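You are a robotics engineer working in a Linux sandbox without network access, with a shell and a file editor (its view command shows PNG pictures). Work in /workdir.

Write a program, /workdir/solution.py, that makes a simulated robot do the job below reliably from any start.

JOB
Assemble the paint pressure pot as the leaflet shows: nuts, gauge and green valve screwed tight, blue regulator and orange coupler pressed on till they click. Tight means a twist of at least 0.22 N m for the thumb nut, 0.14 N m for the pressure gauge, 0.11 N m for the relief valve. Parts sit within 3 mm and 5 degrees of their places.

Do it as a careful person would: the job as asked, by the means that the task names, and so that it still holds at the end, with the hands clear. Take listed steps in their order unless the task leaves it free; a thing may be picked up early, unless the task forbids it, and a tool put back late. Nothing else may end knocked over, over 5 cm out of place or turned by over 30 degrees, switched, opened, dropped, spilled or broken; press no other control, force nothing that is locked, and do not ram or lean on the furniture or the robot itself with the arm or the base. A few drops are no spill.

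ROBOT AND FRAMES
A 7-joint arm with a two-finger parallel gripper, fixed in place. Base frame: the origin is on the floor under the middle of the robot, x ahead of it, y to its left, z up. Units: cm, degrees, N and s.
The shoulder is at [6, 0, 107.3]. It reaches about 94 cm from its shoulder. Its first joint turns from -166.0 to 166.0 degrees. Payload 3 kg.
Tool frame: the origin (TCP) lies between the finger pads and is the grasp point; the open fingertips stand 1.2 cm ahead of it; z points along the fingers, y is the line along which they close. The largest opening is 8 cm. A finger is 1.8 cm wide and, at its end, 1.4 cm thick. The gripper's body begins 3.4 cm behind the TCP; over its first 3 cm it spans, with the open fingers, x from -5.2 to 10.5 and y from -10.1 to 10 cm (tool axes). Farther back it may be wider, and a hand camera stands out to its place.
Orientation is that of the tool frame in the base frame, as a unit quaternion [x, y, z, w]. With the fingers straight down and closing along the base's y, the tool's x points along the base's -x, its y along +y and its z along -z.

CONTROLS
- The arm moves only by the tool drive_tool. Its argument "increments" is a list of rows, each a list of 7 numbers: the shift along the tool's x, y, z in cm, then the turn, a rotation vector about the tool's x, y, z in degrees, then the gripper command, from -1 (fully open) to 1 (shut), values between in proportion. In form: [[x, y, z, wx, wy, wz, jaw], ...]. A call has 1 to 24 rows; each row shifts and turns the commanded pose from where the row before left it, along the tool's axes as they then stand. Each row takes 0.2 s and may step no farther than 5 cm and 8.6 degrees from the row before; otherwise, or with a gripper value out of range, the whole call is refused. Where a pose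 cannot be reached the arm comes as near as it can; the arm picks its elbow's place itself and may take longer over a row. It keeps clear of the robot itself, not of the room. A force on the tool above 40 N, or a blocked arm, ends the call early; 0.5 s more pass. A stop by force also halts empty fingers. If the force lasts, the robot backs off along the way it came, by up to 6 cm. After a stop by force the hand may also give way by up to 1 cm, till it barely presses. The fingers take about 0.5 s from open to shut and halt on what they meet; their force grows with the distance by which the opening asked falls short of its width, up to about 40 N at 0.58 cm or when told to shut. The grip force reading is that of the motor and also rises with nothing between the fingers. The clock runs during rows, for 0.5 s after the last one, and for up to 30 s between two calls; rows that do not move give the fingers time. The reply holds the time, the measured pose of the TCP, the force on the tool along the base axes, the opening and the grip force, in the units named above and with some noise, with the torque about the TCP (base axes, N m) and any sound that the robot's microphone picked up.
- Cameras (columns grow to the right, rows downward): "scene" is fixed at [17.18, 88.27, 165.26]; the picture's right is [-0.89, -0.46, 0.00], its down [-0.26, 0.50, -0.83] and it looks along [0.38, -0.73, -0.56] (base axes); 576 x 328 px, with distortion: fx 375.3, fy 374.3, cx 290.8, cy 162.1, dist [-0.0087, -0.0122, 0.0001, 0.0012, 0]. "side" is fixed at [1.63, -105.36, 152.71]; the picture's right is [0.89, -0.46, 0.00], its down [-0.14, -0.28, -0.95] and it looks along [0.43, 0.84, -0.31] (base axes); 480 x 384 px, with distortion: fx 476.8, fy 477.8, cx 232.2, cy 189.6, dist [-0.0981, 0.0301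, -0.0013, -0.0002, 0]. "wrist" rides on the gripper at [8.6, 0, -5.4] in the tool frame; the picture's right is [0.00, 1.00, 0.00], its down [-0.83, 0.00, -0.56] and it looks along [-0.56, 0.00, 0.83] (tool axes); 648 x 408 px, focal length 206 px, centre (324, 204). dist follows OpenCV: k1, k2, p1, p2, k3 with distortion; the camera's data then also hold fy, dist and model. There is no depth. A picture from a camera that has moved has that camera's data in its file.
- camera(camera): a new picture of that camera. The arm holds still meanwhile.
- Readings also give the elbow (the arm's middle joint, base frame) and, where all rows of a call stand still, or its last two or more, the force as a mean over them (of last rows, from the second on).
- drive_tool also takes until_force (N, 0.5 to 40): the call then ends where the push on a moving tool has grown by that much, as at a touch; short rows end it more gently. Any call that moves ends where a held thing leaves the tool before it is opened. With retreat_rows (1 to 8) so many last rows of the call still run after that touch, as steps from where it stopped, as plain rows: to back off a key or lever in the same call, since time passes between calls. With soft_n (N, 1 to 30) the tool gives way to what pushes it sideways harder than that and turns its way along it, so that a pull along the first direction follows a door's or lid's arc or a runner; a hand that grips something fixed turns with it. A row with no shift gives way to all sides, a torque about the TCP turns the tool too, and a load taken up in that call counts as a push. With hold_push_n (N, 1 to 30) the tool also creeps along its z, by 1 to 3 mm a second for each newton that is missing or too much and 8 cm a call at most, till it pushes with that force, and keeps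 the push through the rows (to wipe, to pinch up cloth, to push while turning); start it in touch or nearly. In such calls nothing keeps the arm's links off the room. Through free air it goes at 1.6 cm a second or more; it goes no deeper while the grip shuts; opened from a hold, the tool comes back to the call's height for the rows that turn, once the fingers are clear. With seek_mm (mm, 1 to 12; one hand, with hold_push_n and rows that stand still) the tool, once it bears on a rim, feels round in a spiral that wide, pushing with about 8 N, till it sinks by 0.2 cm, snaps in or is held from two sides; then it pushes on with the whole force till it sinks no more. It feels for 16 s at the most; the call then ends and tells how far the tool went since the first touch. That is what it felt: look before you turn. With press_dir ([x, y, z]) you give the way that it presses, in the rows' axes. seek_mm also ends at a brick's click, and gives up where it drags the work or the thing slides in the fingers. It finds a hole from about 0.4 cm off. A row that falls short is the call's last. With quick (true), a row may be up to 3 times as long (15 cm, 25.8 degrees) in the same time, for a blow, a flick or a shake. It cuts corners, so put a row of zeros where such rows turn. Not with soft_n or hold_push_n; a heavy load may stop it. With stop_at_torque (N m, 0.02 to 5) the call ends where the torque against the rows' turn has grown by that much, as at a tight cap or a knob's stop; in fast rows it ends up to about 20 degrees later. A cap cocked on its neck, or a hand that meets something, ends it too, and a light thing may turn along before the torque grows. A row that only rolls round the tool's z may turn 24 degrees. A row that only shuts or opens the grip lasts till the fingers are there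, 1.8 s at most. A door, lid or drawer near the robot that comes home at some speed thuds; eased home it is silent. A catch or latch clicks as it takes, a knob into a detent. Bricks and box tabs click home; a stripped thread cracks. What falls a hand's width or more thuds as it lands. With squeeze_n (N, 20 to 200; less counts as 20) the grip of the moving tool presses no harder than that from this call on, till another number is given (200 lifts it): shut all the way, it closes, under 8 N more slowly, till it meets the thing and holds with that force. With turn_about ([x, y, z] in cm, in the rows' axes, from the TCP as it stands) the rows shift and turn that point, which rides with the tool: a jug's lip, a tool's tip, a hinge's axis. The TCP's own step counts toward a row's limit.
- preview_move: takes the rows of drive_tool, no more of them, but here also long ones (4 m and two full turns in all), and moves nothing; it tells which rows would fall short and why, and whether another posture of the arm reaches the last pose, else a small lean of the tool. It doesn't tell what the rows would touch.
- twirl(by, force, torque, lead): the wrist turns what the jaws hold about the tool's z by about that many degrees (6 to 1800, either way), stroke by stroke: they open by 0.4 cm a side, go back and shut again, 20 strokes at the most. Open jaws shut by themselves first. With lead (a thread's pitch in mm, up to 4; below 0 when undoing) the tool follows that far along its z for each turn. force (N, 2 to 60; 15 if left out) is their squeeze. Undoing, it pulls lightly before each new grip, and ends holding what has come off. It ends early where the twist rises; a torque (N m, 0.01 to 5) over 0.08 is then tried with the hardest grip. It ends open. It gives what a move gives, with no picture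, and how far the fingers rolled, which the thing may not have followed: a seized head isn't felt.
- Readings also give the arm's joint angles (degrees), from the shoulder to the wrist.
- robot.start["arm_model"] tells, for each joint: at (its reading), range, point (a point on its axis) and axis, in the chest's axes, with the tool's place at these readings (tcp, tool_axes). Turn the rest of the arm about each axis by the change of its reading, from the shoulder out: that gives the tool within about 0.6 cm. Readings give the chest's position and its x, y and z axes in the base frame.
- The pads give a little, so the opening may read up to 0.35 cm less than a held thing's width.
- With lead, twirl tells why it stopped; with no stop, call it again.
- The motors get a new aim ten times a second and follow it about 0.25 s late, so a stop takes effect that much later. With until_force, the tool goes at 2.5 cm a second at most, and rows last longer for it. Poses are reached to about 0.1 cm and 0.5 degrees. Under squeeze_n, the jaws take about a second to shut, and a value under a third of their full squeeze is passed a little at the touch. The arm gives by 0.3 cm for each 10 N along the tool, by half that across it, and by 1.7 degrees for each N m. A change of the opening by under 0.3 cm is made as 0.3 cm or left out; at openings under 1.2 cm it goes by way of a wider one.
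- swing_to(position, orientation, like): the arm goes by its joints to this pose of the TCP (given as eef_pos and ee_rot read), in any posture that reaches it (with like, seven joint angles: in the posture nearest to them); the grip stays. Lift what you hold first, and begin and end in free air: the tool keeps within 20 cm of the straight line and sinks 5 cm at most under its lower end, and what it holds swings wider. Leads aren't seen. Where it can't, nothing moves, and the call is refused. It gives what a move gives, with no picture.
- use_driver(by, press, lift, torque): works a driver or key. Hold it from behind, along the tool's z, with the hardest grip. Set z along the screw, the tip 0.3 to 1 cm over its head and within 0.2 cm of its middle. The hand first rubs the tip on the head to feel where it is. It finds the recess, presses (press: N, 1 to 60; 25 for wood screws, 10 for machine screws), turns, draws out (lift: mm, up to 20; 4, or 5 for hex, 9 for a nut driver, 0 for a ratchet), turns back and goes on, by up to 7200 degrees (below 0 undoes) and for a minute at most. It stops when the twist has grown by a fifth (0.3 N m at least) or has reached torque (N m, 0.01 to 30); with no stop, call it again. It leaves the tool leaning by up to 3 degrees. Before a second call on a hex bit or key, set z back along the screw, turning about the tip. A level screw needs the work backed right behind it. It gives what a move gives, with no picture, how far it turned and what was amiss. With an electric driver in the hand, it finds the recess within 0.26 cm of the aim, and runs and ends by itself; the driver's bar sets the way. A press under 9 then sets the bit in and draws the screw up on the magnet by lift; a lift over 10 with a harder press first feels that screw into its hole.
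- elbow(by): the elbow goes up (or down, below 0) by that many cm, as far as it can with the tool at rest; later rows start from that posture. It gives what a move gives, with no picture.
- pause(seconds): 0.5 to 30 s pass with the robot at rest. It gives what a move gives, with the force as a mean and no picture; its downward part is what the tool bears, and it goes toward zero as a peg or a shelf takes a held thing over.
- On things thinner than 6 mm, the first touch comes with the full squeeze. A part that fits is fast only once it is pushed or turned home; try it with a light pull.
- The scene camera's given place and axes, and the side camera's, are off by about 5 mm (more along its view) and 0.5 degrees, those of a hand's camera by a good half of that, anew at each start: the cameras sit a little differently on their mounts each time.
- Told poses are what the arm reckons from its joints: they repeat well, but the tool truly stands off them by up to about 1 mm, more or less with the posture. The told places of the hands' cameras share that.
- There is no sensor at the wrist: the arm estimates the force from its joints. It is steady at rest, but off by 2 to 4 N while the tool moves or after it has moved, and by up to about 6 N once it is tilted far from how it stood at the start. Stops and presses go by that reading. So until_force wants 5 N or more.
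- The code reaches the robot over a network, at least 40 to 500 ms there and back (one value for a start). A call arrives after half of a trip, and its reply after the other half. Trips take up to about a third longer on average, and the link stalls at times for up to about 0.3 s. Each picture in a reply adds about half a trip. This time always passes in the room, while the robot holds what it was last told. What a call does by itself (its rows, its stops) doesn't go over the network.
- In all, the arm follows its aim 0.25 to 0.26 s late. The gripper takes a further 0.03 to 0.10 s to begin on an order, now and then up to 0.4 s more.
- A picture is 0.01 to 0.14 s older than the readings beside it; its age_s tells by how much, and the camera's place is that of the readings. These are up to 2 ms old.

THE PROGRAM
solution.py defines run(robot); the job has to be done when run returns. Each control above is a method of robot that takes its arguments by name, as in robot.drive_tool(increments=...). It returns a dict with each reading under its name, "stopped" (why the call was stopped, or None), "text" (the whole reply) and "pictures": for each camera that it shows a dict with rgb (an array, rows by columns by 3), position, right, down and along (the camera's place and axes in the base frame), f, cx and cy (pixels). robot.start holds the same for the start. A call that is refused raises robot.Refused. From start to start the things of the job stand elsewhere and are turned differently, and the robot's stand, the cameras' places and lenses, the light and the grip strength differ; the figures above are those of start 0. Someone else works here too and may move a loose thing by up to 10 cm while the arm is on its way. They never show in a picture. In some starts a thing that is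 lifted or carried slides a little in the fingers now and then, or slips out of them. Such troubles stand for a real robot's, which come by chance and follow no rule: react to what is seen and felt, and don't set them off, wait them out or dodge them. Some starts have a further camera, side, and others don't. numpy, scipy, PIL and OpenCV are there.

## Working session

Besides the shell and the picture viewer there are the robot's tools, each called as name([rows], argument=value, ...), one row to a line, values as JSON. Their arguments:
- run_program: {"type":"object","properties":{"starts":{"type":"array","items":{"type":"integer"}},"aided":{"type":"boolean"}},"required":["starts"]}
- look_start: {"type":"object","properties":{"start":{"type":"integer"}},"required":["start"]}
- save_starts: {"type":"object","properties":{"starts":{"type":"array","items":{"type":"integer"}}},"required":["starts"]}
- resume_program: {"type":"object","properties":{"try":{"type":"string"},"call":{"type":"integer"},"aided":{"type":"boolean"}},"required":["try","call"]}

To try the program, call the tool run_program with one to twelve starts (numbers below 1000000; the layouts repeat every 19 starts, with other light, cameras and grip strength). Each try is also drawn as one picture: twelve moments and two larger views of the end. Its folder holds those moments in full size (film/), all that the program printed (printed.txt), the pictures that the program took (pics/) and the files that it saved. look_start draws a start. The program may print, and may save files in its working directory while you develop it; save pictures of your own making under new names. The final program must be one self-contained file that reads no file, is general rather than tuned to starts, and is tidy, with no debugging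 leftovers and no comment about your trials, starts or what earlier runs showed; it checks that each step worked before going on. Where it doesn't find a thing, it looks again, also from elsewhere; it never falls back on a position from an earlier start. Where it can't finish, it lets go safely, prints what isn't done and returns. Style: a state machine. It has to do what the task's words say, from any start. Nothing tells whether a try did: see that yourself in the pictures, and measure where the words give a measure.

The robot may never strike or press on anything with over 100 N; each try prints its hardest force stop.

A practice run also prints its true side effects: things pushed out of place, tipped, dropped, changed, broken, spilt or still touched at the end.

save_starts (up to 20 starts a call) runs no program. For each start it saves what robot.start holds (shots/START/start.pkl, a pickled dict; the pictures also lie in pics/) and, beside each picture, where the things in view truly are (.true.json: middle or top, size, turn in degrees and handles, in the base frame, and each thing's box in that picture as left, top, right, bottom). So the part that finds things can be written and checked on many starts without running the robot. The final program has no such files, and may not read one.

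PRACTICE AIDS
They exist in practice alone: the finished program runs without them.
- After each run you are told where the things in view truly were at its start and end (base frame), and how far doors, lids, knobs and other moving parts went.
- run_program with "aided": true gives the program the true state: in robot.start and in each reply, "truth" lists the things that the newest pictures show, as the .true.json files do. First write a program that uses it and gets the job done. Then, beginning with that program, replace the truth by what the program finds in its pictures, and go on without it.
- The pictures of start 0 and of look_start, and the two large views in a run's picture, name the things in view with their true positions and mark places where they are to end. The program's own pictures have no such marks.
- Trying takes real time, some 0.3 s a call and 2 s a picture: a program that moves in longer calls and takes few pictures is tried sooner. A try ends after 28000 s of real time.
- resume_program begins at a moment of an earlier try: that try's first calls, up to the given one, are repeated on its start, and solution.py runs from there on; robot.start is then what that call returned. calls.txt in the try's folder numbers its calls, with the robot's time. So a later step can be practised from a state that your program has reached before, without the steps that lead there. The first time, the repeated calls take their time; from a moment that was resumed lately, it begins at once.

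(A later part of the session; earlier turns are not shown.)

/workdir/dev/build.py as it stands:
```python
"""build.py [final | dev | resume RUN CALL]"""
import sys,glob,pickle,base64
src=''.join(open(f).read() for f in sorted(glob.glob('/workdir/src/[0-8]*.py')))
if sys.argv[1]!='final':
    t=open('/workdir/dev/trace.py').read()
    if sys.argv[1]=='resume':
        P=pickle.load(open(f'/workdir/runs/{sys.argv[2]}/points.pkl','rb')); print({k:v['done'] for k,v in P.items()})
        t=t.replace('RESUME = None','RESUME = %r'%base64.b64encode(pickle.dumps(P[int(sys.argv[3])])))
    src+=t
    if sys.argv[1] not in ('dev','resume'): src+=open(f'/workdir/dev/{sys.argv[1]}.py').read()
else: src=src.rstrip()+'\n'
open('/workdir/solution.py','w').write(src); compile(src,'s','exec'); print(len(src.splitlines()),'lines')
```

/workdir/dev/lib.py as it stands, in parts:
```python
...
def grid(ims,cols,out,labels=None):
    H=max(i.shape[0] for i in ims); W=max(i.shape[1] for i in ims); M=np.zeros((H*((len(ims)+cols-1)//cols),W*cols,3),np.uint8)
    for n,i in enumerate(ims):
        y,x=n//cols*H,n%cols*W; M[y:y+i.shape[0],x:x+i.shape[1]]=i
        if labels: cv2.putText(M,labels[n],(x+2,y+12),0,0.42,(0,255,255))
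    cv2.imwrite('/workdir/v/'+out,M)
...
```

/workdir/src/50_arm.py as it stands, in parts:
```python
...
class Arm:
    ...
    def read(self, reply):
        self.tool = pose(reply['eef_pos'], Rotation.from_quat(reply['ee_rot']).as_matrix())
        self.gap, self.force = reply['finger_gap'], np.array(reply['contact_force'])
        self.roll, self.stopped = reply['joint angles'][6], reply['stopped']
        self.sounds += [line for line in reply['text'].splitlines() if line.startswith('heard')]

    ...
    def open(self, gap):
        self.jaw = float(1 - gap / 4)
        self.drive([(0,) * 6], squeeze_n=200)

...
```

View /workdir/runs/036_start203/film.png

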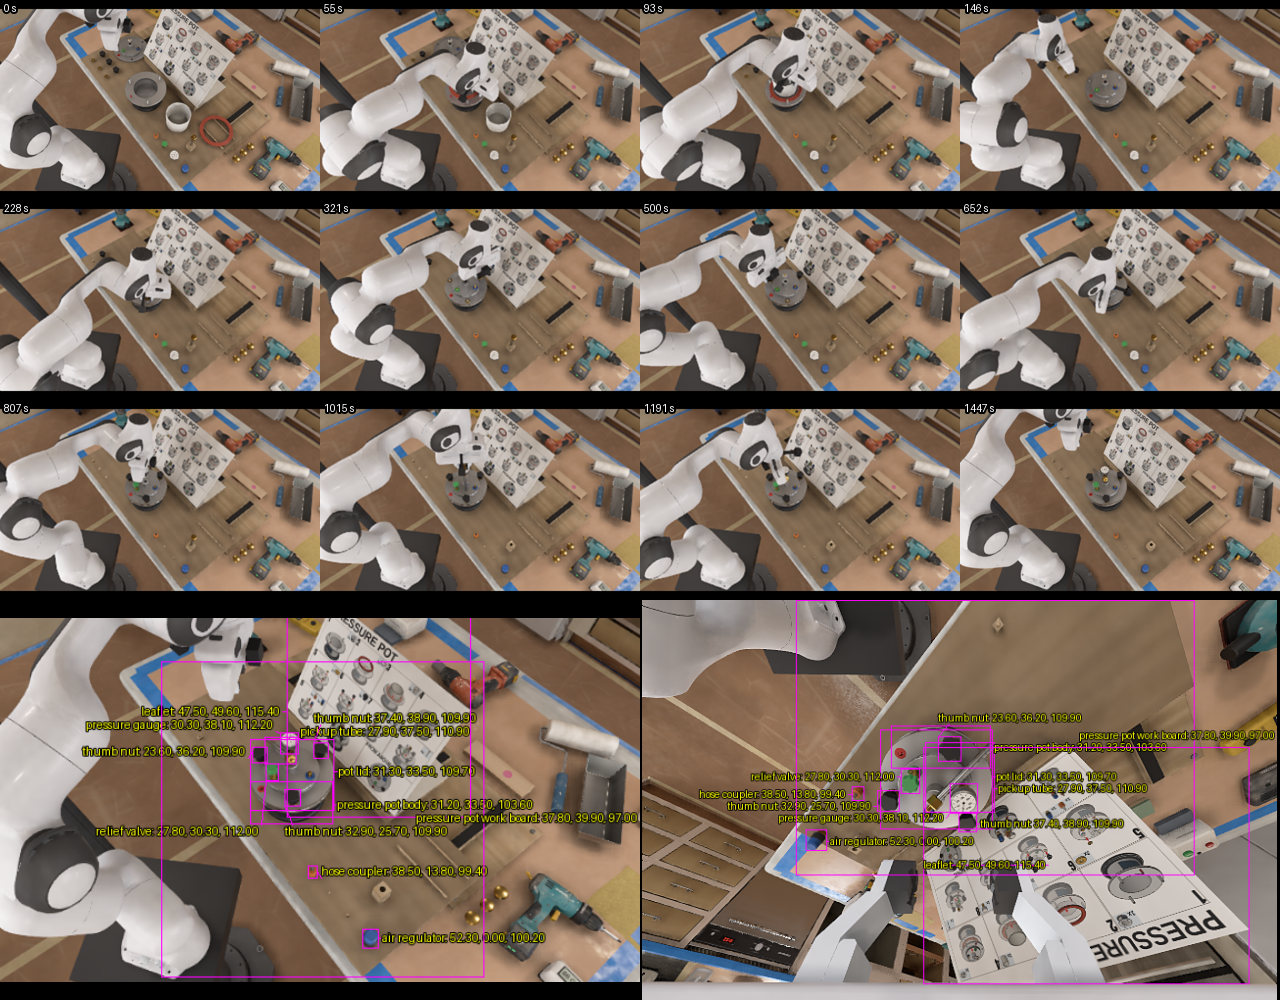

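```bash
cd /workdir && cat > dev/t17.py <<'P'
exec(open('/workdir/dev/lib.py').read())
def crop(run,n):
    im=cv2.imread(f'/workdir/runs/{run}/pics/{n:03d}_wrist.png')[60:360,204:444]
    return np.ascontiguousarray(cv2.resize(im,None,fx=1.35,fy=1.35,interpolation=cv2.INTER_CUBIC)[::-1,::-1])
run=sys.argv[1]; N=[int(a) for a in sys.argv[2:]]
grid([crop(run,n) for n in N],4,'t17.png',[str(n) for n in N])
P
python3 dev/t17.py 036_start203 474 481 492 502 515 533 583 593; sed -n 470,500p runs/036_start203/calls.txt | tr '\n' ';'
```

```text
470 1024.7 s drive_tool;471 1027.5 s drive_tool;472 1030.6 s drive_tool;473 1031.8 s drive_tool;474 1034.3 s drive_tool;475 1037.9 s drive_tool;476 1038.1 s camera;477 1041.5 s drive_tool;478 1041.7 s camera;479 1047.1 s drive_tool;480 1047.3 s camera;481 1050.7 s drive_tool;482 1050.9 s camera;483 1055.3 s drive_tool;484 1055.5 s camera;485 1060.8 s drive_tool;486 1061.1 s camera;487 1064.4 s drive_tool;488 1064.6 s camera;489 1068.4 s drive_tool;490 1068.7 s camera;491 1072.8 s drive_tool;492 1073.1 s camera;493 1077.9 s drive_tool;494 1078.2 s camera;495 1081.2 s drive_tool;496 1081.5 s camera;497 1085.0 s drive_tool;498 1085.3 s camera;499 1089.0 s drive_tool;500 1089.2 s camera;
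```

View /workdir/v/t17.png

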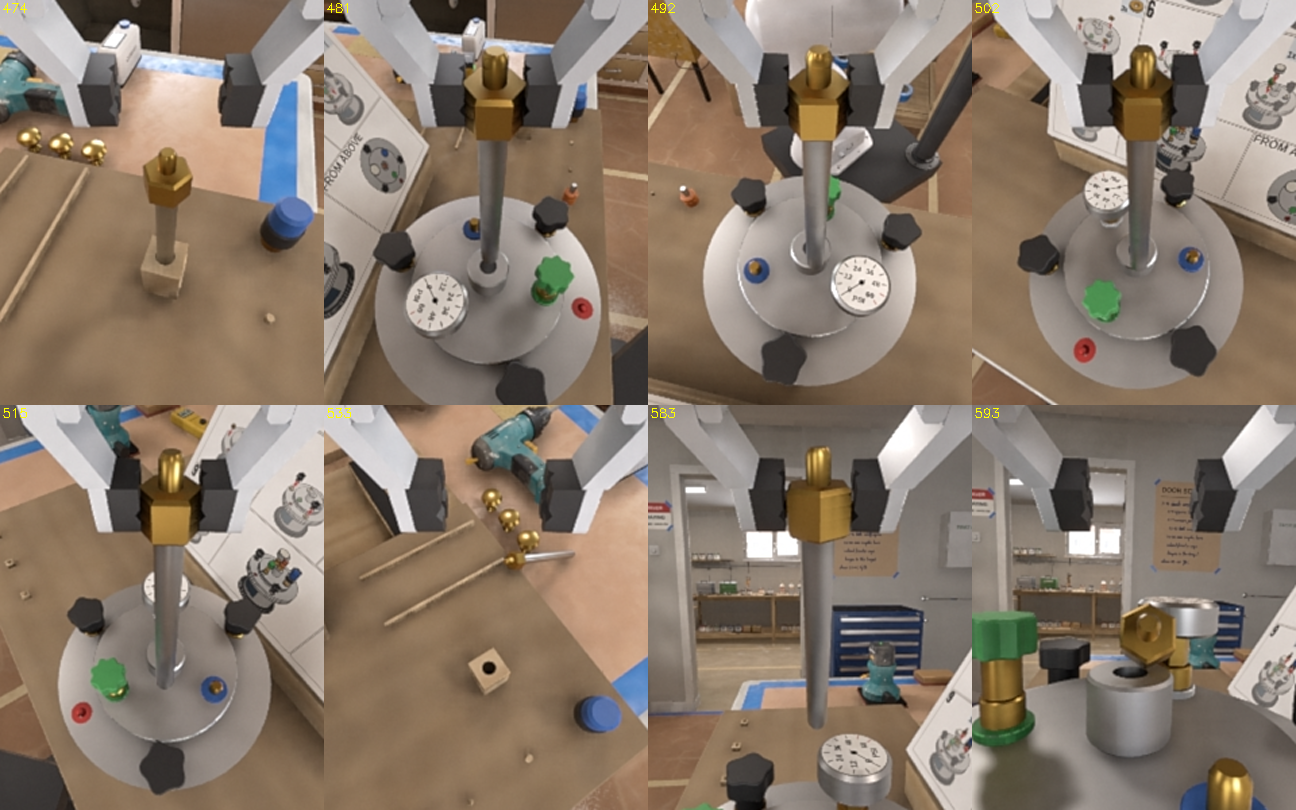

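```bash
cd /workdir && python3 dev/build.py dev; python3 dev/t17.py 036_start208 540 552 564 581 597 609 620 631; ls runs/036_start208/pics | grep png | tail -26 | tr '\n' ' '
```

```text
2065 lines
483_wrist.png 518_wrist.png 521_wrist.png 523_wrist.png 530_wrist.png 540_wrist.png 552_wrist.png 564_wrist.png 581_wrist.png 583_wrist.png 585_wrist.png 588_wrist.png 590_wrist.png 597_wrist.png 609_wrist.png 620_wrist.png 631_wrist.png 641_wrist.png 643_wrist.png 645_wrist.png 652_wrist.png 669_wrist.png 671_wrist.png 673_wrist.png 680_wrist.png 697_wrist.png 
```

run_program(starts=[203,208], aided=true)

```text
start 203: the program ran to its end; ended at 1050 s after 506 calls; force stops 0; side effects: none; picture: runs/037_start203/film.png
truly, at the start (base frame, cm): lid gasket middle [65.3, 19.6, 98.7], turned -45.0 degrees; pot liner middle [47.4, 21.9, 102.3], turned -45.0 degrees; pot lid middle [17.3, 64.0, 99.9], turned -45.0 degrees; brass washer middle [-1.4, 53.0, 98.5], turned -45.0 degrees; brass washer middle [3.5, 48.1, 98.5], turned -45.0 degrees; brass washer middle [8.5, 43.1, 98.5], turned -45.0 degrees; pickup tube middle [54.1, 10.3, 104.8], turned -45.0 degrees; thumb nut middle [2.9, 57.2, 98.9], turned -45.0 degrees; thumb nut middle [7.9, 52.2, 98.9], turned -45.0 degrees; thumb nut middle [12.8, 47.3, 98.9], turned -45.0 degrees; pressure gauge middle [47.4, 4.9, 99.8], turned -45.0 degrees; relief valve middle [42.8, 9.5, 99.6], turned -45.0 degrees; air regulator middle [52.3, 0.0, 100.2], turned -45.0 degrees; hose coupler middle [38.5, 13.8, 99.4], turned -45.0 degrees; pressure pot body middle [31.1, 33.2, 103.6], turned -45.0 degrees; leaflet middle [47.5, 49.6, 115.4], turned -45.0 degrees
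truly, at the end (base frame, cm): lid gasket middle [31.5, 33.5, 107.1], turned -32.0 degrees; pot liner middle [31.4, 33.4, 103.9], turned -47.0 degrees; pot lid middle [31.4, 33.5, 109.7], turned -46.0 degrees; brass washer middle [33.3, 25.6, 108.4], turned -1.0 degrees; pickup tube middle [31.4, 33.5, 107.4], turned -33.0 degrees; thumb nut middle [33.5, 25.6, 109.9], turned 7.0 degrees; thumb nut middle [23.7, 35.8, 109.9], turned 66.0 degrees; thumb nut middle [37.4, 39.1, 109.9], turned 11.0 degrees; pressure gauge middle [30.3, 38.0, 112.2], turned 134.0 degrees; relief valve middle [28.0, 30.2, 112.0], turned 0.0 degrees; air regulator middle [35.9, 32.1, 112.7], turned -43.0 degrees; hose coupler middle [31.4, 33.5, 115.4], turned -46.0 degrees; pressure pot body middle [31.4, 33.4, 103.6], turned -46.0 degrees; leaflet middle [47.5, 49.6, 115.4], turned -45.0 degrees; pressure pot work board middle [37.8, 40.0, 97.0], turned -45.0 degrees
truly, parts that move: palm sander switch turns from 0 (shut) to 50 (open) degrees: -0 at the start, -0 to -0 on the way, -0 at the end
506 The pot is assembled.
calls 506 t 1050 cpu 19

start 208: the program ran to its end; ended at 996 s after 541 calls; force stops 0; side effects: none; picture: runs/037_start208/film.png
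truly, at the start (base frame, cm): lid gasket middle [72.3, 19.6, 98.7], turned -45.0 degrees; pot liner middle [54.4, 21.9, 102.3], turned -45.0 degrees; pot lid middle [24.4, 64.0, 99.9], turned -45.0 degrees; brass washer middle [5.7, 53.0, 98.5], turned -45.0 degrees; brass washer middle [10.6, 48.1, 98.5], turned -45.0 degrees; brass washer middle [15.6, 43.1, 98.5], turned -45.0 degrees; pickup tube middle [61.2, 10.3, 104.8], turned -45.0 degrees; thumb nut middle [10.0, 57.2, 98.9], turned -45.0 degrees; thumb nut middle [15.0, 52.2, 98.9], turned -45.0 degrees; thumb nut middle [19.9, 47.3, 98.9], turned -45.0 degrees; pressure gauge middle [54.4, 4.9, 99.8], turned -45.0 degrees; relief valve middle [49.9, 9.5, 99.6], turned -45.0 degrees; air regulator middle [59.4, 0.0, 100.2], turned -45.0 degrees; hose coupler middle [45.6, 13.8, 99.4], turned -45.0 degrees; pressure pot body middle [38.2, 33.2, 103.6], turned -45.0 degrees; leaflet middle [54.6, 49.6, 115.4], turned -45.0 degrees
truly, at the end (base frame, cm): lid gasket middle [38.6, 33.3, 107.1], turned -31.0 degrees; pot liner middle [38.6, 33.3, 103.9], turned -48.0 degrees; pot lid middle [38.8, 33.3, 109.7], turned -49.0 degrees; brass washer middle [40.2, 25.3, 108.4], turned -4.0 degrees; brass washer middle [31.0, 35.8, 108.4], turned -94.0 degrees; brass washer middle [44.7, 38.6, 108.4], turned -48.0 degrees; pickup tube middle [38.8, 33.2, 107.4], turned -3.0 degrees; thumb nut middle [40.4, 25.2, 109.9], turned -36.0 degrees; thumb nut middle [31.1, 35.7, 109.9], turned -12.0 degrees; thumb nut middle [44.8, 38.7, 109.9], turned 11.0 degrees; pressure gauge middle [37.8, 37.9, 112.2], turned 116.0 degrees; relief valve middle [35.2, 30.1, 112.0], turned -26.0 degrees; air regulator middle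 [43.2, 31.8, 112.7], turned -80.0 degrees; hose coupler middle [38.8, 33.2, 115.4], turned -49.0 degrees; pressure pot body middle [38.6, 33.2, 103.6], turned -48.0 degrees; leaflet middle [54.6, 49.6, 115.4], turned -45.0 degrees
truly, parts that move: palm sander switch turns from 0 (shut) to 50 (open) degrees: -0 at the start, -0 to -0 on the way, -0 at the end
426 START_THREAD: the thread did not take
541 The pot is assembled.
calls 541 t 996 cpu 20
```

View /workdir/v/t17.png

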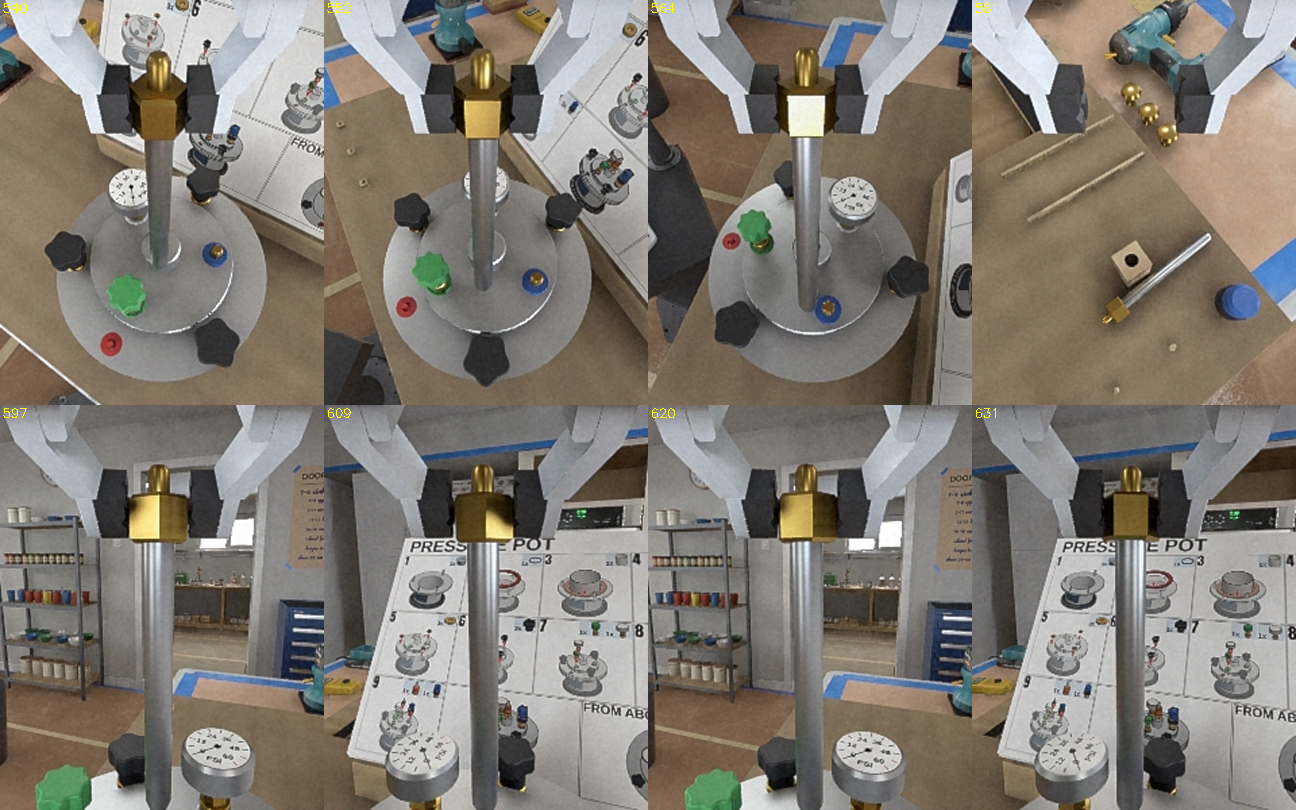

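```bash
cd /workdir; ls; ls src dev; wc -l src/*; ls runs | tail -40
```

```text
dev
pics
runs
shots
solution.py
src
src_019
src_021
src_031
start0
v
dev:
base.py
build.py
cal0.py
cal015.pkl
colours.pkl
data.py
drop.py
ed.py
errs.py
final_036.py
fl.sh
gask.py
k0.npy
lg.sh
lib.py
m1.py
m2.py
mc.py
meas.py
mock.py
mockall.sh
mont.py
pk.py
probe.py
stats.py
t1.py
t10.py
t11.py
t12.py
t13.py
t14.py
t15.py
t16.py
t17.py
t2.py
t3.py
t4.py
t5.py
t6.py
t7.py
t8.py
t9.py
t_cal.py
t_dim.py
t_hand.py
t_liner.py
t_liner2.py
t_search.py
t_survey.py
t_w.py
t_wb.py
topple.py
trace.py
unused.py

src:
10_geometry.py
20_shapes.py
30_vision.py
40_world.py
50_arm.py
60_plan.py
70_machine.py
  203 src/10_geometry.py
  141 src/20_shapes.py
  358 src/30_vision.py
  209 src/40_world.py
  160 src/50_arm.py
  242 src/60_plan.py
  647 src/70_machine.py
 1960 total
028_start110
028_start119
028_start141
028_start143
028_start57
028_start61
028_start64
029_start154
030_start154
031_start154
032_start171
032_start174
032_start175
032_start177
032_start178
032_start179
033_start175
034_start175
035_start180
035_start181
035_start182
035_start183
035_start184
035_start186
035_start187
035_start189
036_start200
036_start201
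036_start202
036_start203
036_start204
036_start205
036_start206
036_start207
036_start208
036_start209
036_start210
036_start211
037_start203
037_start208
```

```bash
cd /workdir; cat src/10_geometry.py src/20_shapes.py
```

```text
"""Assemble the paint pressure pot, guided by the wrist camera and by touch.

Every part is modelled as a few coloured cylinders. Those models are fitted to the edges in the
pictures (on the board, in the hand and on the pot) and also keep the hand clear of obstacles.
Units are cm, degrees and N; a pose is a 4 x 4 matrix.
"""
import itertools
import math
from collections import Counter, namedtuple
from dataclasses import dataclass
from enum import Enum, auto

import cv2
import numpy as np
from scipy.spatial.transform import Rotation

UP = np.array([0.0, 0.0, 1.0])
DOWN = np.diag([-1.0, 1.0, -1.0])   # tool axes with the fingers straight down


# ---------------------------------------------------------------- poses

def rotation(vector):
    """Rotation matrix for a rotation vector in degrees."""
    return cv2.Rodrigues(np.radians(np.asarray(vector, float)))[0]


def rotation_vector(matrix):
    return Rotation.from_matrix(matrix).as_rotvec(degrees=True)


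def pose(position=(0, 0, 0), axes=None):
    result = np.eye(4)
    result[:3, 3] = position
    if axes is not None:
        result[:3, :3] = axes
    return result


def spin(angle):
    return rotation((0, 0, angle))


def inverse(frame):
    return pose(-frame[:3, 3] @ frame[:3, :3], frame[:3, :3].T)


def carried(frame, points):
    """Points given in a frame, in the coordinates of that frame's parent."""
    return np.asarray(points, float) @ frame[:3, :3].T + frame[:3, 3]


def shifted(frame, shift):
    return pose(frame[:3, 3] + shift, frame[:3, :3])


def polar(radius, angle, height=0.0):
    return np.array([radius * math.cos(math.radians(angle)), radius * math.sin(math.radians(angle)), height])


def bearing(vector):
    return math.degrees(math.atan2(vector[1], vector[0]))


def downward(position, yaw, lean=0.0):
    """A tool pose with the fingers down, but for a lean away from the camera's side."""
    return pose(position, spin(yaw) @ rotation((0, -lean, 0)) @ DOWN)


def unit(vector):
    return vector / (np.linalg.norm(vector) + 1e-12)


def tilt(frame):
    return math.degrees(math.acos(np.clip(frame[2, 2], -1, 1)))


def levelled(frame):
    return pose(frame[:3, 3], spin(bearing((frame[0, 0] + frame[1, 1], frame[1, 0] - frame[0, 1]))))


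def wrapped(angle, period=360.0):
    return (angle + period / 2) % period - period / 2


def apart(first, second):
    """Level distance between two poses."""
    return float(np.linalg.norm(first[:2, 3] - second[:2, 3]))


# ---------------------------------------------------------------- shapes

RED, ORANGE, BRASS, GREEN, BLUE, BLACK, STEEL, WHITE, SHADE = range(9)
MIRROR = 9      # takes on the colour of its surroundings
UNKNOWN = -1    # hides what is behind it, but is not looked for


def solid(colour, radius, low, high, bore=0.0, at=(0, 0)):
    return [(at[0], at[1], radius, bore, low, high, colour)]


def circle_of(angles, distance, colour, radius, low, high):
    return sum((solid(colour, radius, low, high, at=polar(distance, angle)) for angle in angles), [])


class Shape:
    """A body of cylinders and tubes that stand along its own z axis; its true outline is within slack of theirs."""

    def __init__(self, solids, slack=0.1):
        self.solids, self.slack = list(solids), slack
        table = np.array(self.solids, float)
        self.centre, self.radius, self.bore = table[:, :2], table[:, 2], table[:, 3]
        self.low, self.high, self.colour = table[:, 4], table[:, 5], table[:, 6].astype(int)
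        self.extent = (np.linalg.norm(self.centre, axis=1) + self.radius).max()
        self.large = self.extent > 4
        self.height = self.high.max()
        self.middle = UP * (self.height + self.low.min()) / 2
        self.size = math.hypot(self.extent, self.height - self.middle[2])   # radius of a ball round it

    def cast(self, eye, rays):
        """For each ray from the eye, how far it goes till it meets a solid, and which one that is."""
        start = eye[:2] - self.centre
        square = np.maximum((rays[:, :2] ** 2).sum(1), 1e-12)[:, None]
        nearest = -(rays[:, :2] @ start.T) / square
        miss = (start ** 2).sum(1) / square - nearest ** 2
        outer, inner = self.radius ** 2 / square - miss, self.bore ** 2 / square - miss
        chord, hole = np.sqrt(np.maximum(outer, 0)), np.sqrt(np.maximum(inner, 0))
        climb = np.where(np.abs(rays[:, 2:]) < 1e-9, 1e-9, rays[:, 2:])
        at_low, at_high = (self.low - eye[2]) / climb, (self.high - eye[2]) / climb
        enter = np.maximum(np.minimum(at_low, at_high), nearest - chord)
        enter = np.where(np.abs(enter - nearest) < hole, nearest + hole, enter)
        leave = np.minimum(np.maximum(at_low, at_high), nearest + chord)
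        depth = np.where((outer > 0) & (enter < leave) & (enter > 0), enter, np.inf)
        index = depth.argmin(1)
        return depth[np.arange(len(rays)), index], index

    def contour(self, eye, spacing):
        """Points and tangents on the rims and on the sides as seen from the eye, with their solids."""
        pieces = []
        for index, (x, y, outer, bore, low, high, colour) in enumerate(self.solids):
            if colour == UNKNOWN:
                continue
            for radius in (outer, bore) if bore else (outer,):
                count = int(np.clip(2 * math.pi * radius / spacing, 10, 110))
                angles = np.arange(count) * 2 * math.pi / count
                cos, sin, zero = np.cos(angles), np.sin(angles), np.zeros(count)
                for height in (low, high) if high - low > 0.03 else (high,):
                    pieces.append([x + radius * cos, y + radius * sin, zero + height, -sin, cos, zero, zero + index])
            distance = math.hypot(eye[0] - x, eye[1] - y)
            count = min(int((high - low) / spacing), 24)
            if distance > outer and count:
                heights, zero = low + (np.arange(count) + 0.5) / count * (high - low), np.zeros(count)
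                for side in (-1, 1):
                    angle = math.atan2(eye[1] - y, eye[0] - x) + side * math.acos(outer / distance)
                    pieces.append([zero + x + outer * math.cos(angle), zero + y + outer * math.sin(angle),
                                   heights, zero, zero, zero + 1, zero + index])
        table = np.hstack(pieces).T
        return table[:, :3], table[:, 3:6], table[:, 6].astype(int)

    def distance(self, points):
        """How far each point is from the body; below zero inside it."""
        radial = np.linalg.norm(points[:, None, :2] - self.centre, axis=2)
        across = np.maximum(radial - self.radius, np.where(self.bore > 0, self.bore - radial, -np.inf))
        along = np.maximum(self.low - points[:, 2:], points[:, 2:] - self.high)
        outside = np.hypot(np.maximum(across, 0), np.maximum(along, 0))
        return (outside + np.minimum(np.maximum(across, along), 0))[:, self.colour != SHADE].min(1)

    def marks(self):
        """For each colour that stands out, how wide it is and where its middle lies."""
        for colour in set(self.colour) - {MIRROR, STEEL, SHADE, UNKNOWN}:
            own = self.colour == colour
            bulk = (self.radius ** 2 * (self.high - self.low))[own]
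            yield colour, self.radius[own].max(), UP * np.average((self.low + self.high)[own] / 2, weights=bulk)

    def lowest(self, frame):
        """The height of the body's lowest point at a pose; its foot counts, though the edge is rounded."""
        return min(carried(frame, self.skin())[:, 2].min(), frame[2, 3])

    def core(self):
        """Points well inside the outline, however the body is seen."""
        return self.skin() * (0.6, 0.6, 1)

    def skin(self, spacing=1.5):
        """Points spread over the outside of the body."""
        points = []
        for x, y, radius, _, low, high, _ in self.solids:
            for height in np.linspace(low, high, 2 + int((high - low) / spacing)):
                points += [polar(radius, angle, height) + (x, y, 0)
                           for angle in np.linspace(0, 360, 6 + int(2 * math.pi * radius / spacing), endpoint=False)]
        return np.array(points)


class Box:
    """A block between two corners; it only serves as an obstacle."""

    def __init__(self, low, high):
        self.middle, self.half = np.add(high, low) / 2, np.subtract(high, low) / 2

    def distance(self, points):
        beyond = np.abs(points - self.middle) - self.half
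        return np.linalg.norm(np.maximum(beyond, 0), axis=1) + np.minimum(beyond.max(1), 0)


# The pot's frame lies in the middle of its flange, with x away from the red pin.
# A part's frame lies in the middle of its foot.
STUDS, PIN, STUD_CIRCLE = (0, 120, 240), 180, 8.1
GREEN_PORT, WHITE_PORT, BLUE_PORT, PORT_CIRCLE = 180, 60, 300, 4.7
POT_HEIGHT, LID_SEAT = 9.2, 0.6
FLANGE_COLOUR = np.array([153.0, 142.0, 135.5])

POT = Shape(solid(STEEL, 9.55, -0.1, 0, bore=5.56) + solid(SHADE, 5.56, -0.02, -0.01)
            + solid(UNKNOWN, 9.54, -1.0, -0.1) + solid(UNKNOWN, 6.5, -8.0, -1.0)
            + solid(UNKNOWN, 8.0, -POT_HEIGHT, -8.0)
            + circle_of(STUDS, STUD_CIRCLE, UNKNOWN, 0.4, 0, 2.8) + circle_of([PIN], STUD_CIRCLE, RED, 0.28, 0, 1.7))
GASKET = Shape(solid(RED, 7.53, 0, 0.6, bore=5.88))
LINER = Shape(solid(WHITE, 5.46, 7.5, 9.38, bore=5.0) + solid(SHADE, 5.25, 9.38, 9.39)
              + solid(WHITE, 5.35, 6.0, 7.5, bore=5.0)
              + sum((solid(WHITE, 5.03 + 0.08 * k, 1.5 * k, 1.5 * (k + 1)) for k in range(4)), []))
CLOSED_LID = Shape(solid(STEEL, 9.59, 0.7, 0.8) + solid(UNKNOWN, 9.58, 0, 0.7) + solid(UNKNOWN, 6.3, 0.8, 2.3)
                   + solid(UNKNOWN, 1.55, 2.3, 4.6) + solid(SHADE, 0.62, 4.6, 4.61)
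                   + circle_of([PIN], STUD_CIRCLE, RED, 0.88, 0.8, 0.82)
                   + circle_of([GREEN_PORT], PORT_CIRCLE, GREEN, 1.1, 2.3, 2.54)
                   + circle_of([BLUE_PORT], PORT_CIRCLE, BLUE, 1.08, 2.3, 2.54)
                   + circle_of([WHITE_PORT], PORT_CIRCLE, UNKNOWN, 1.1, 2.3, 2.54)
                   + circle_of([GREEN_PORT, WHITE_PORT], PORT_CIRCLE, UNKNOWN, 0.32, 2.54, 3.4)
                   + circle_of([BLUE_PORT], PORT_CIRCLE, UNKNOWN, 0.5, 2.54, 3.7))
LID = Shape(CLOSED_LID.solids + circle_of(STUDS, STUD_CIRCLE, SHADE, 0.44, 0.8, 0.81))
WASHER = Shape(solid(BRASS, 1.07, 0.09, 0.38))
NUT = Shape(solid(BLACK, 1.38, 1.46, 2.65) + circle_of(range(0, 360, 72), 1.1, BLACK, 0.56, 1.46, 2.65)
            + solid(BLACK, 0.97, 0.06, 1.46))
VALVE = Shape(solid(GREEN, 1.21, 2.75, 3.88) + solid(BRASS, 0.72, 0, 1.0) + solid(BRASS, 0.61, 1.0, 2.75), slack=0.16)
GAUGE = Shape(solid(WHITE, 1.76, 4.4, 4.42) + solid(UNKNOWN, 1.8, 4.15, 4.4) + solid(MIRROR, 2.0, 2.92, 4.15)
              + solid(BRASS, 0.83, 0, 1.15) + solid(BRASS, 0.6, 1.15, 2.92), slack=0.24)
TUBE = Shape(solid(BRASS, 1.05, 11.92, 13.25) + solid(BRASS, 0.33, 13.25, 14.3) + solid(MIRROR, 0.55, 0, 11.92),
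             slack=0.14)
COUPLER = Shape(solid(ORANGE, 1.0, 0.07, 1.93) + solid(STEEL, 0.32, 1.93, 3.6))
REGULATOR = Shape(solid(BLUE, 1.39, 3.36, 5.02) + solid(BLUE, 1.1, 5.02, 5.3) + solid(BLACK, 1.58, 1.55, 3.36)
                  + solid(BRASS, 1.06, 0.04, 1.55))

# The board's frame lies on its top, under the pot. The leaflet leans back behind the pot.
BOARD_AREA, BENCH_DEPTH = ((-14, -43), (33, 43)), 5.6
FURNITURE = ((Box((*BOARD_AREA[0], -BENCH_DEPTH), (*BOARD_AREA[1], 0)), pose()),
             (Box((-150, -150, -100), (150, 150, -BENCH_DEPTH)), pose()),
             (Box((13, -21, 0), (33, 21, 4.4)), pose()),
             (Box((0, -21, 0), (15, 21, 36)), pose((13.5, 0, 4.4), rotation((0, 35.5, 0)))))


# ---------------------------------------------------------------- the kit and the leaflet's steps

PLAY = 1.4      # by how much the jaws open wider than what they take

Thread = namedtuple('Thread', 'turns pitch stroke torque squeeze')
Stand = namedtuple('Stand', 'height boxes')


@dataclass(frozen=True, eq=False)
class Kind:
    """How a kind of part looks, is held and goes in."""
    name: str
    shape: Shape
    grip: float             # height of the TCP over the part's foot
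    width: float            # between the jaws
    squeeze: float
    entry: float            # height over its seat at which it meets its counterpart
    rest: float = 0.0       # height at which it stops until it is turned or pressed
    wall: float = 0.0       # rings and cups are held by the wall, this far from their axis; they have play
    spare: float = 0.03     # further room to leave under the fingertips as it is let go
    period: float = 0.0     # angle after which it looks the same again; 0 if it is round
    lying: float = 90.0     # its tilt when it lies on its side
    steady: float = 90.0    # tilt from which it rocks back on its foot
    stand: Stand = Stand(0.0, ())
    thread: Thread = None
    clicks: bool = False

    @property
    def opening(self):
        return self.width + PLAY

    @property
    def keyed(self):
        return self.period == 360

    @property
    def large(self):
        return self.shape.large

    @property
    def topples(self):
        return self.steady < 90

    @property
    def flat_topped(self):
        return self.shape.radius[self.shape.high.argmax()] > 0.9

    @property
    def lift(self):
        """How far it has to go straight up to be free of its stand."""
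        return max([4.0] + [box.middle[2] + box.half[2] + 1.2 for box in self.stand.boxes])

    def turnings(self, frame):
        """Poses from which a fit has to start if the part's turn is unknown."""
        angles = (0, self.period / 3, -self.period / 3) if self.period and not self.keyed else (0,)
        return [frame @ pose(axes=spin(angle)) for angle in angles]


RAILS = Stand(0.8, [Box((x - 0.4, -8, -0.8), (x + 0.4, 8, 0)) for x in (-3.8, 3.8)])
PEDESTAL = Stand(0.7, [Box((-0.5, -0.5, -0.7), (0.5, 0.5, 0))])
PEG = Stand(0.0, [Box((-0.2, -0.2, 0), (0.2, 0.2, 0.6))])
BLOCK = Stand(0.0, [Box((-1.4, -1.4, 0), (1.4, 1.4, 4.5))])

KINDS = {kind.name: kind for kind in (
    Kind('lid', LID, 4.1, 3.05, 200, 2.2, period=360),
    Kind('gasket', GASKET, 0.9, 1.6, 25, 2.8, wall=6.7, stand=RAILS),
    Kind('liner', LINER, 9.0, 0.5, 20, 8.2, wall=5.2, spare=0.25, lying=87, steady=35),
    Kind('regulator', REGULATOR, 4.65, 2.9, 200, 1.1, 0.1, steady=15, stand=PEG, clicks=True),
    Kind('gauge', GAUGE, 4.2, 3.95, 30, 0.9, 0.4, steady=10, stand=PEG, thread=Thread(3, 0.1, 288, 0.28, 20)),
    Kind('valve', VALVE, 3.8, 2.45, 30, 0.72, 0.3, lying=80, steady=11, stand=PEG,
         thread=Thread(3, 0.1, 270, 0.23, 30)),
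    Kind('coupler', COUPLER, 1.7, 1.95, 200, 1.0, 0.1, steady=30, stand=PEG, clicks=True),
    Kind('tube', TUBE, 13.25, 2.15, 200, 11.8, lying=88, steady=3, stand=BLOCK),
    Kind('nut', NUT, 2.7, 3.1, 30, 1.0, 0.72, period=72, steady=22, thread=Thread(6, 0.125, 288, 0.38, 200)),
    Kind('washer', WASHER, 0.9, 2.1, 200, 1.4, stand=PEDESTAL))}


@dataclass(frozen=True, eq=False)
class Step:
    title: str
    kind: Kind
    place: np.ndarray       # of the part's foot, in the pot's frame


STEPS = [Step(title, KINDS[name], np.asarray(place, float)) for title, name, place in (
    ('gasket on the flange', 'gasket', (0, 0, 0)),
    ('liner into the pot', 'liner', (0, 0, -7.6)),
    ('lid on, red hole over the pin', 'lid', (0, 0, LID_SEAT)),
    *((f'washer {n} on its stud', 'washer', polar(STUD_CIRCLE, angle, 1.4)) for n, angle in enumerate(STUDS, 1)),
    *((f'thumb nut {n} screwed tight', 'nut', polar(STUD_CIRCLE, angle, 1.8)) for n, angle in enumerate(STUDS, 1)),
    ('green relief valve screwed tight', 'valve', polar(PORT_CIRCLE, GREEN_PORT, 3.2)),
    ('pressure gauge screwed tight', 'gauge', polar(PORT_CIRCLE, WHITE_PORT, 3.2)),
    ('pickup tube through the lid', 'tube', (0, 0, -6.6)),
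    ('orange coupler clicked on', 'coupler', (0, 0, 6.8)),
    ('blue regulator clicked on', 'regulator', polar(PORT_CIRCLE, BLUE_PORT, 3.2)))]
```

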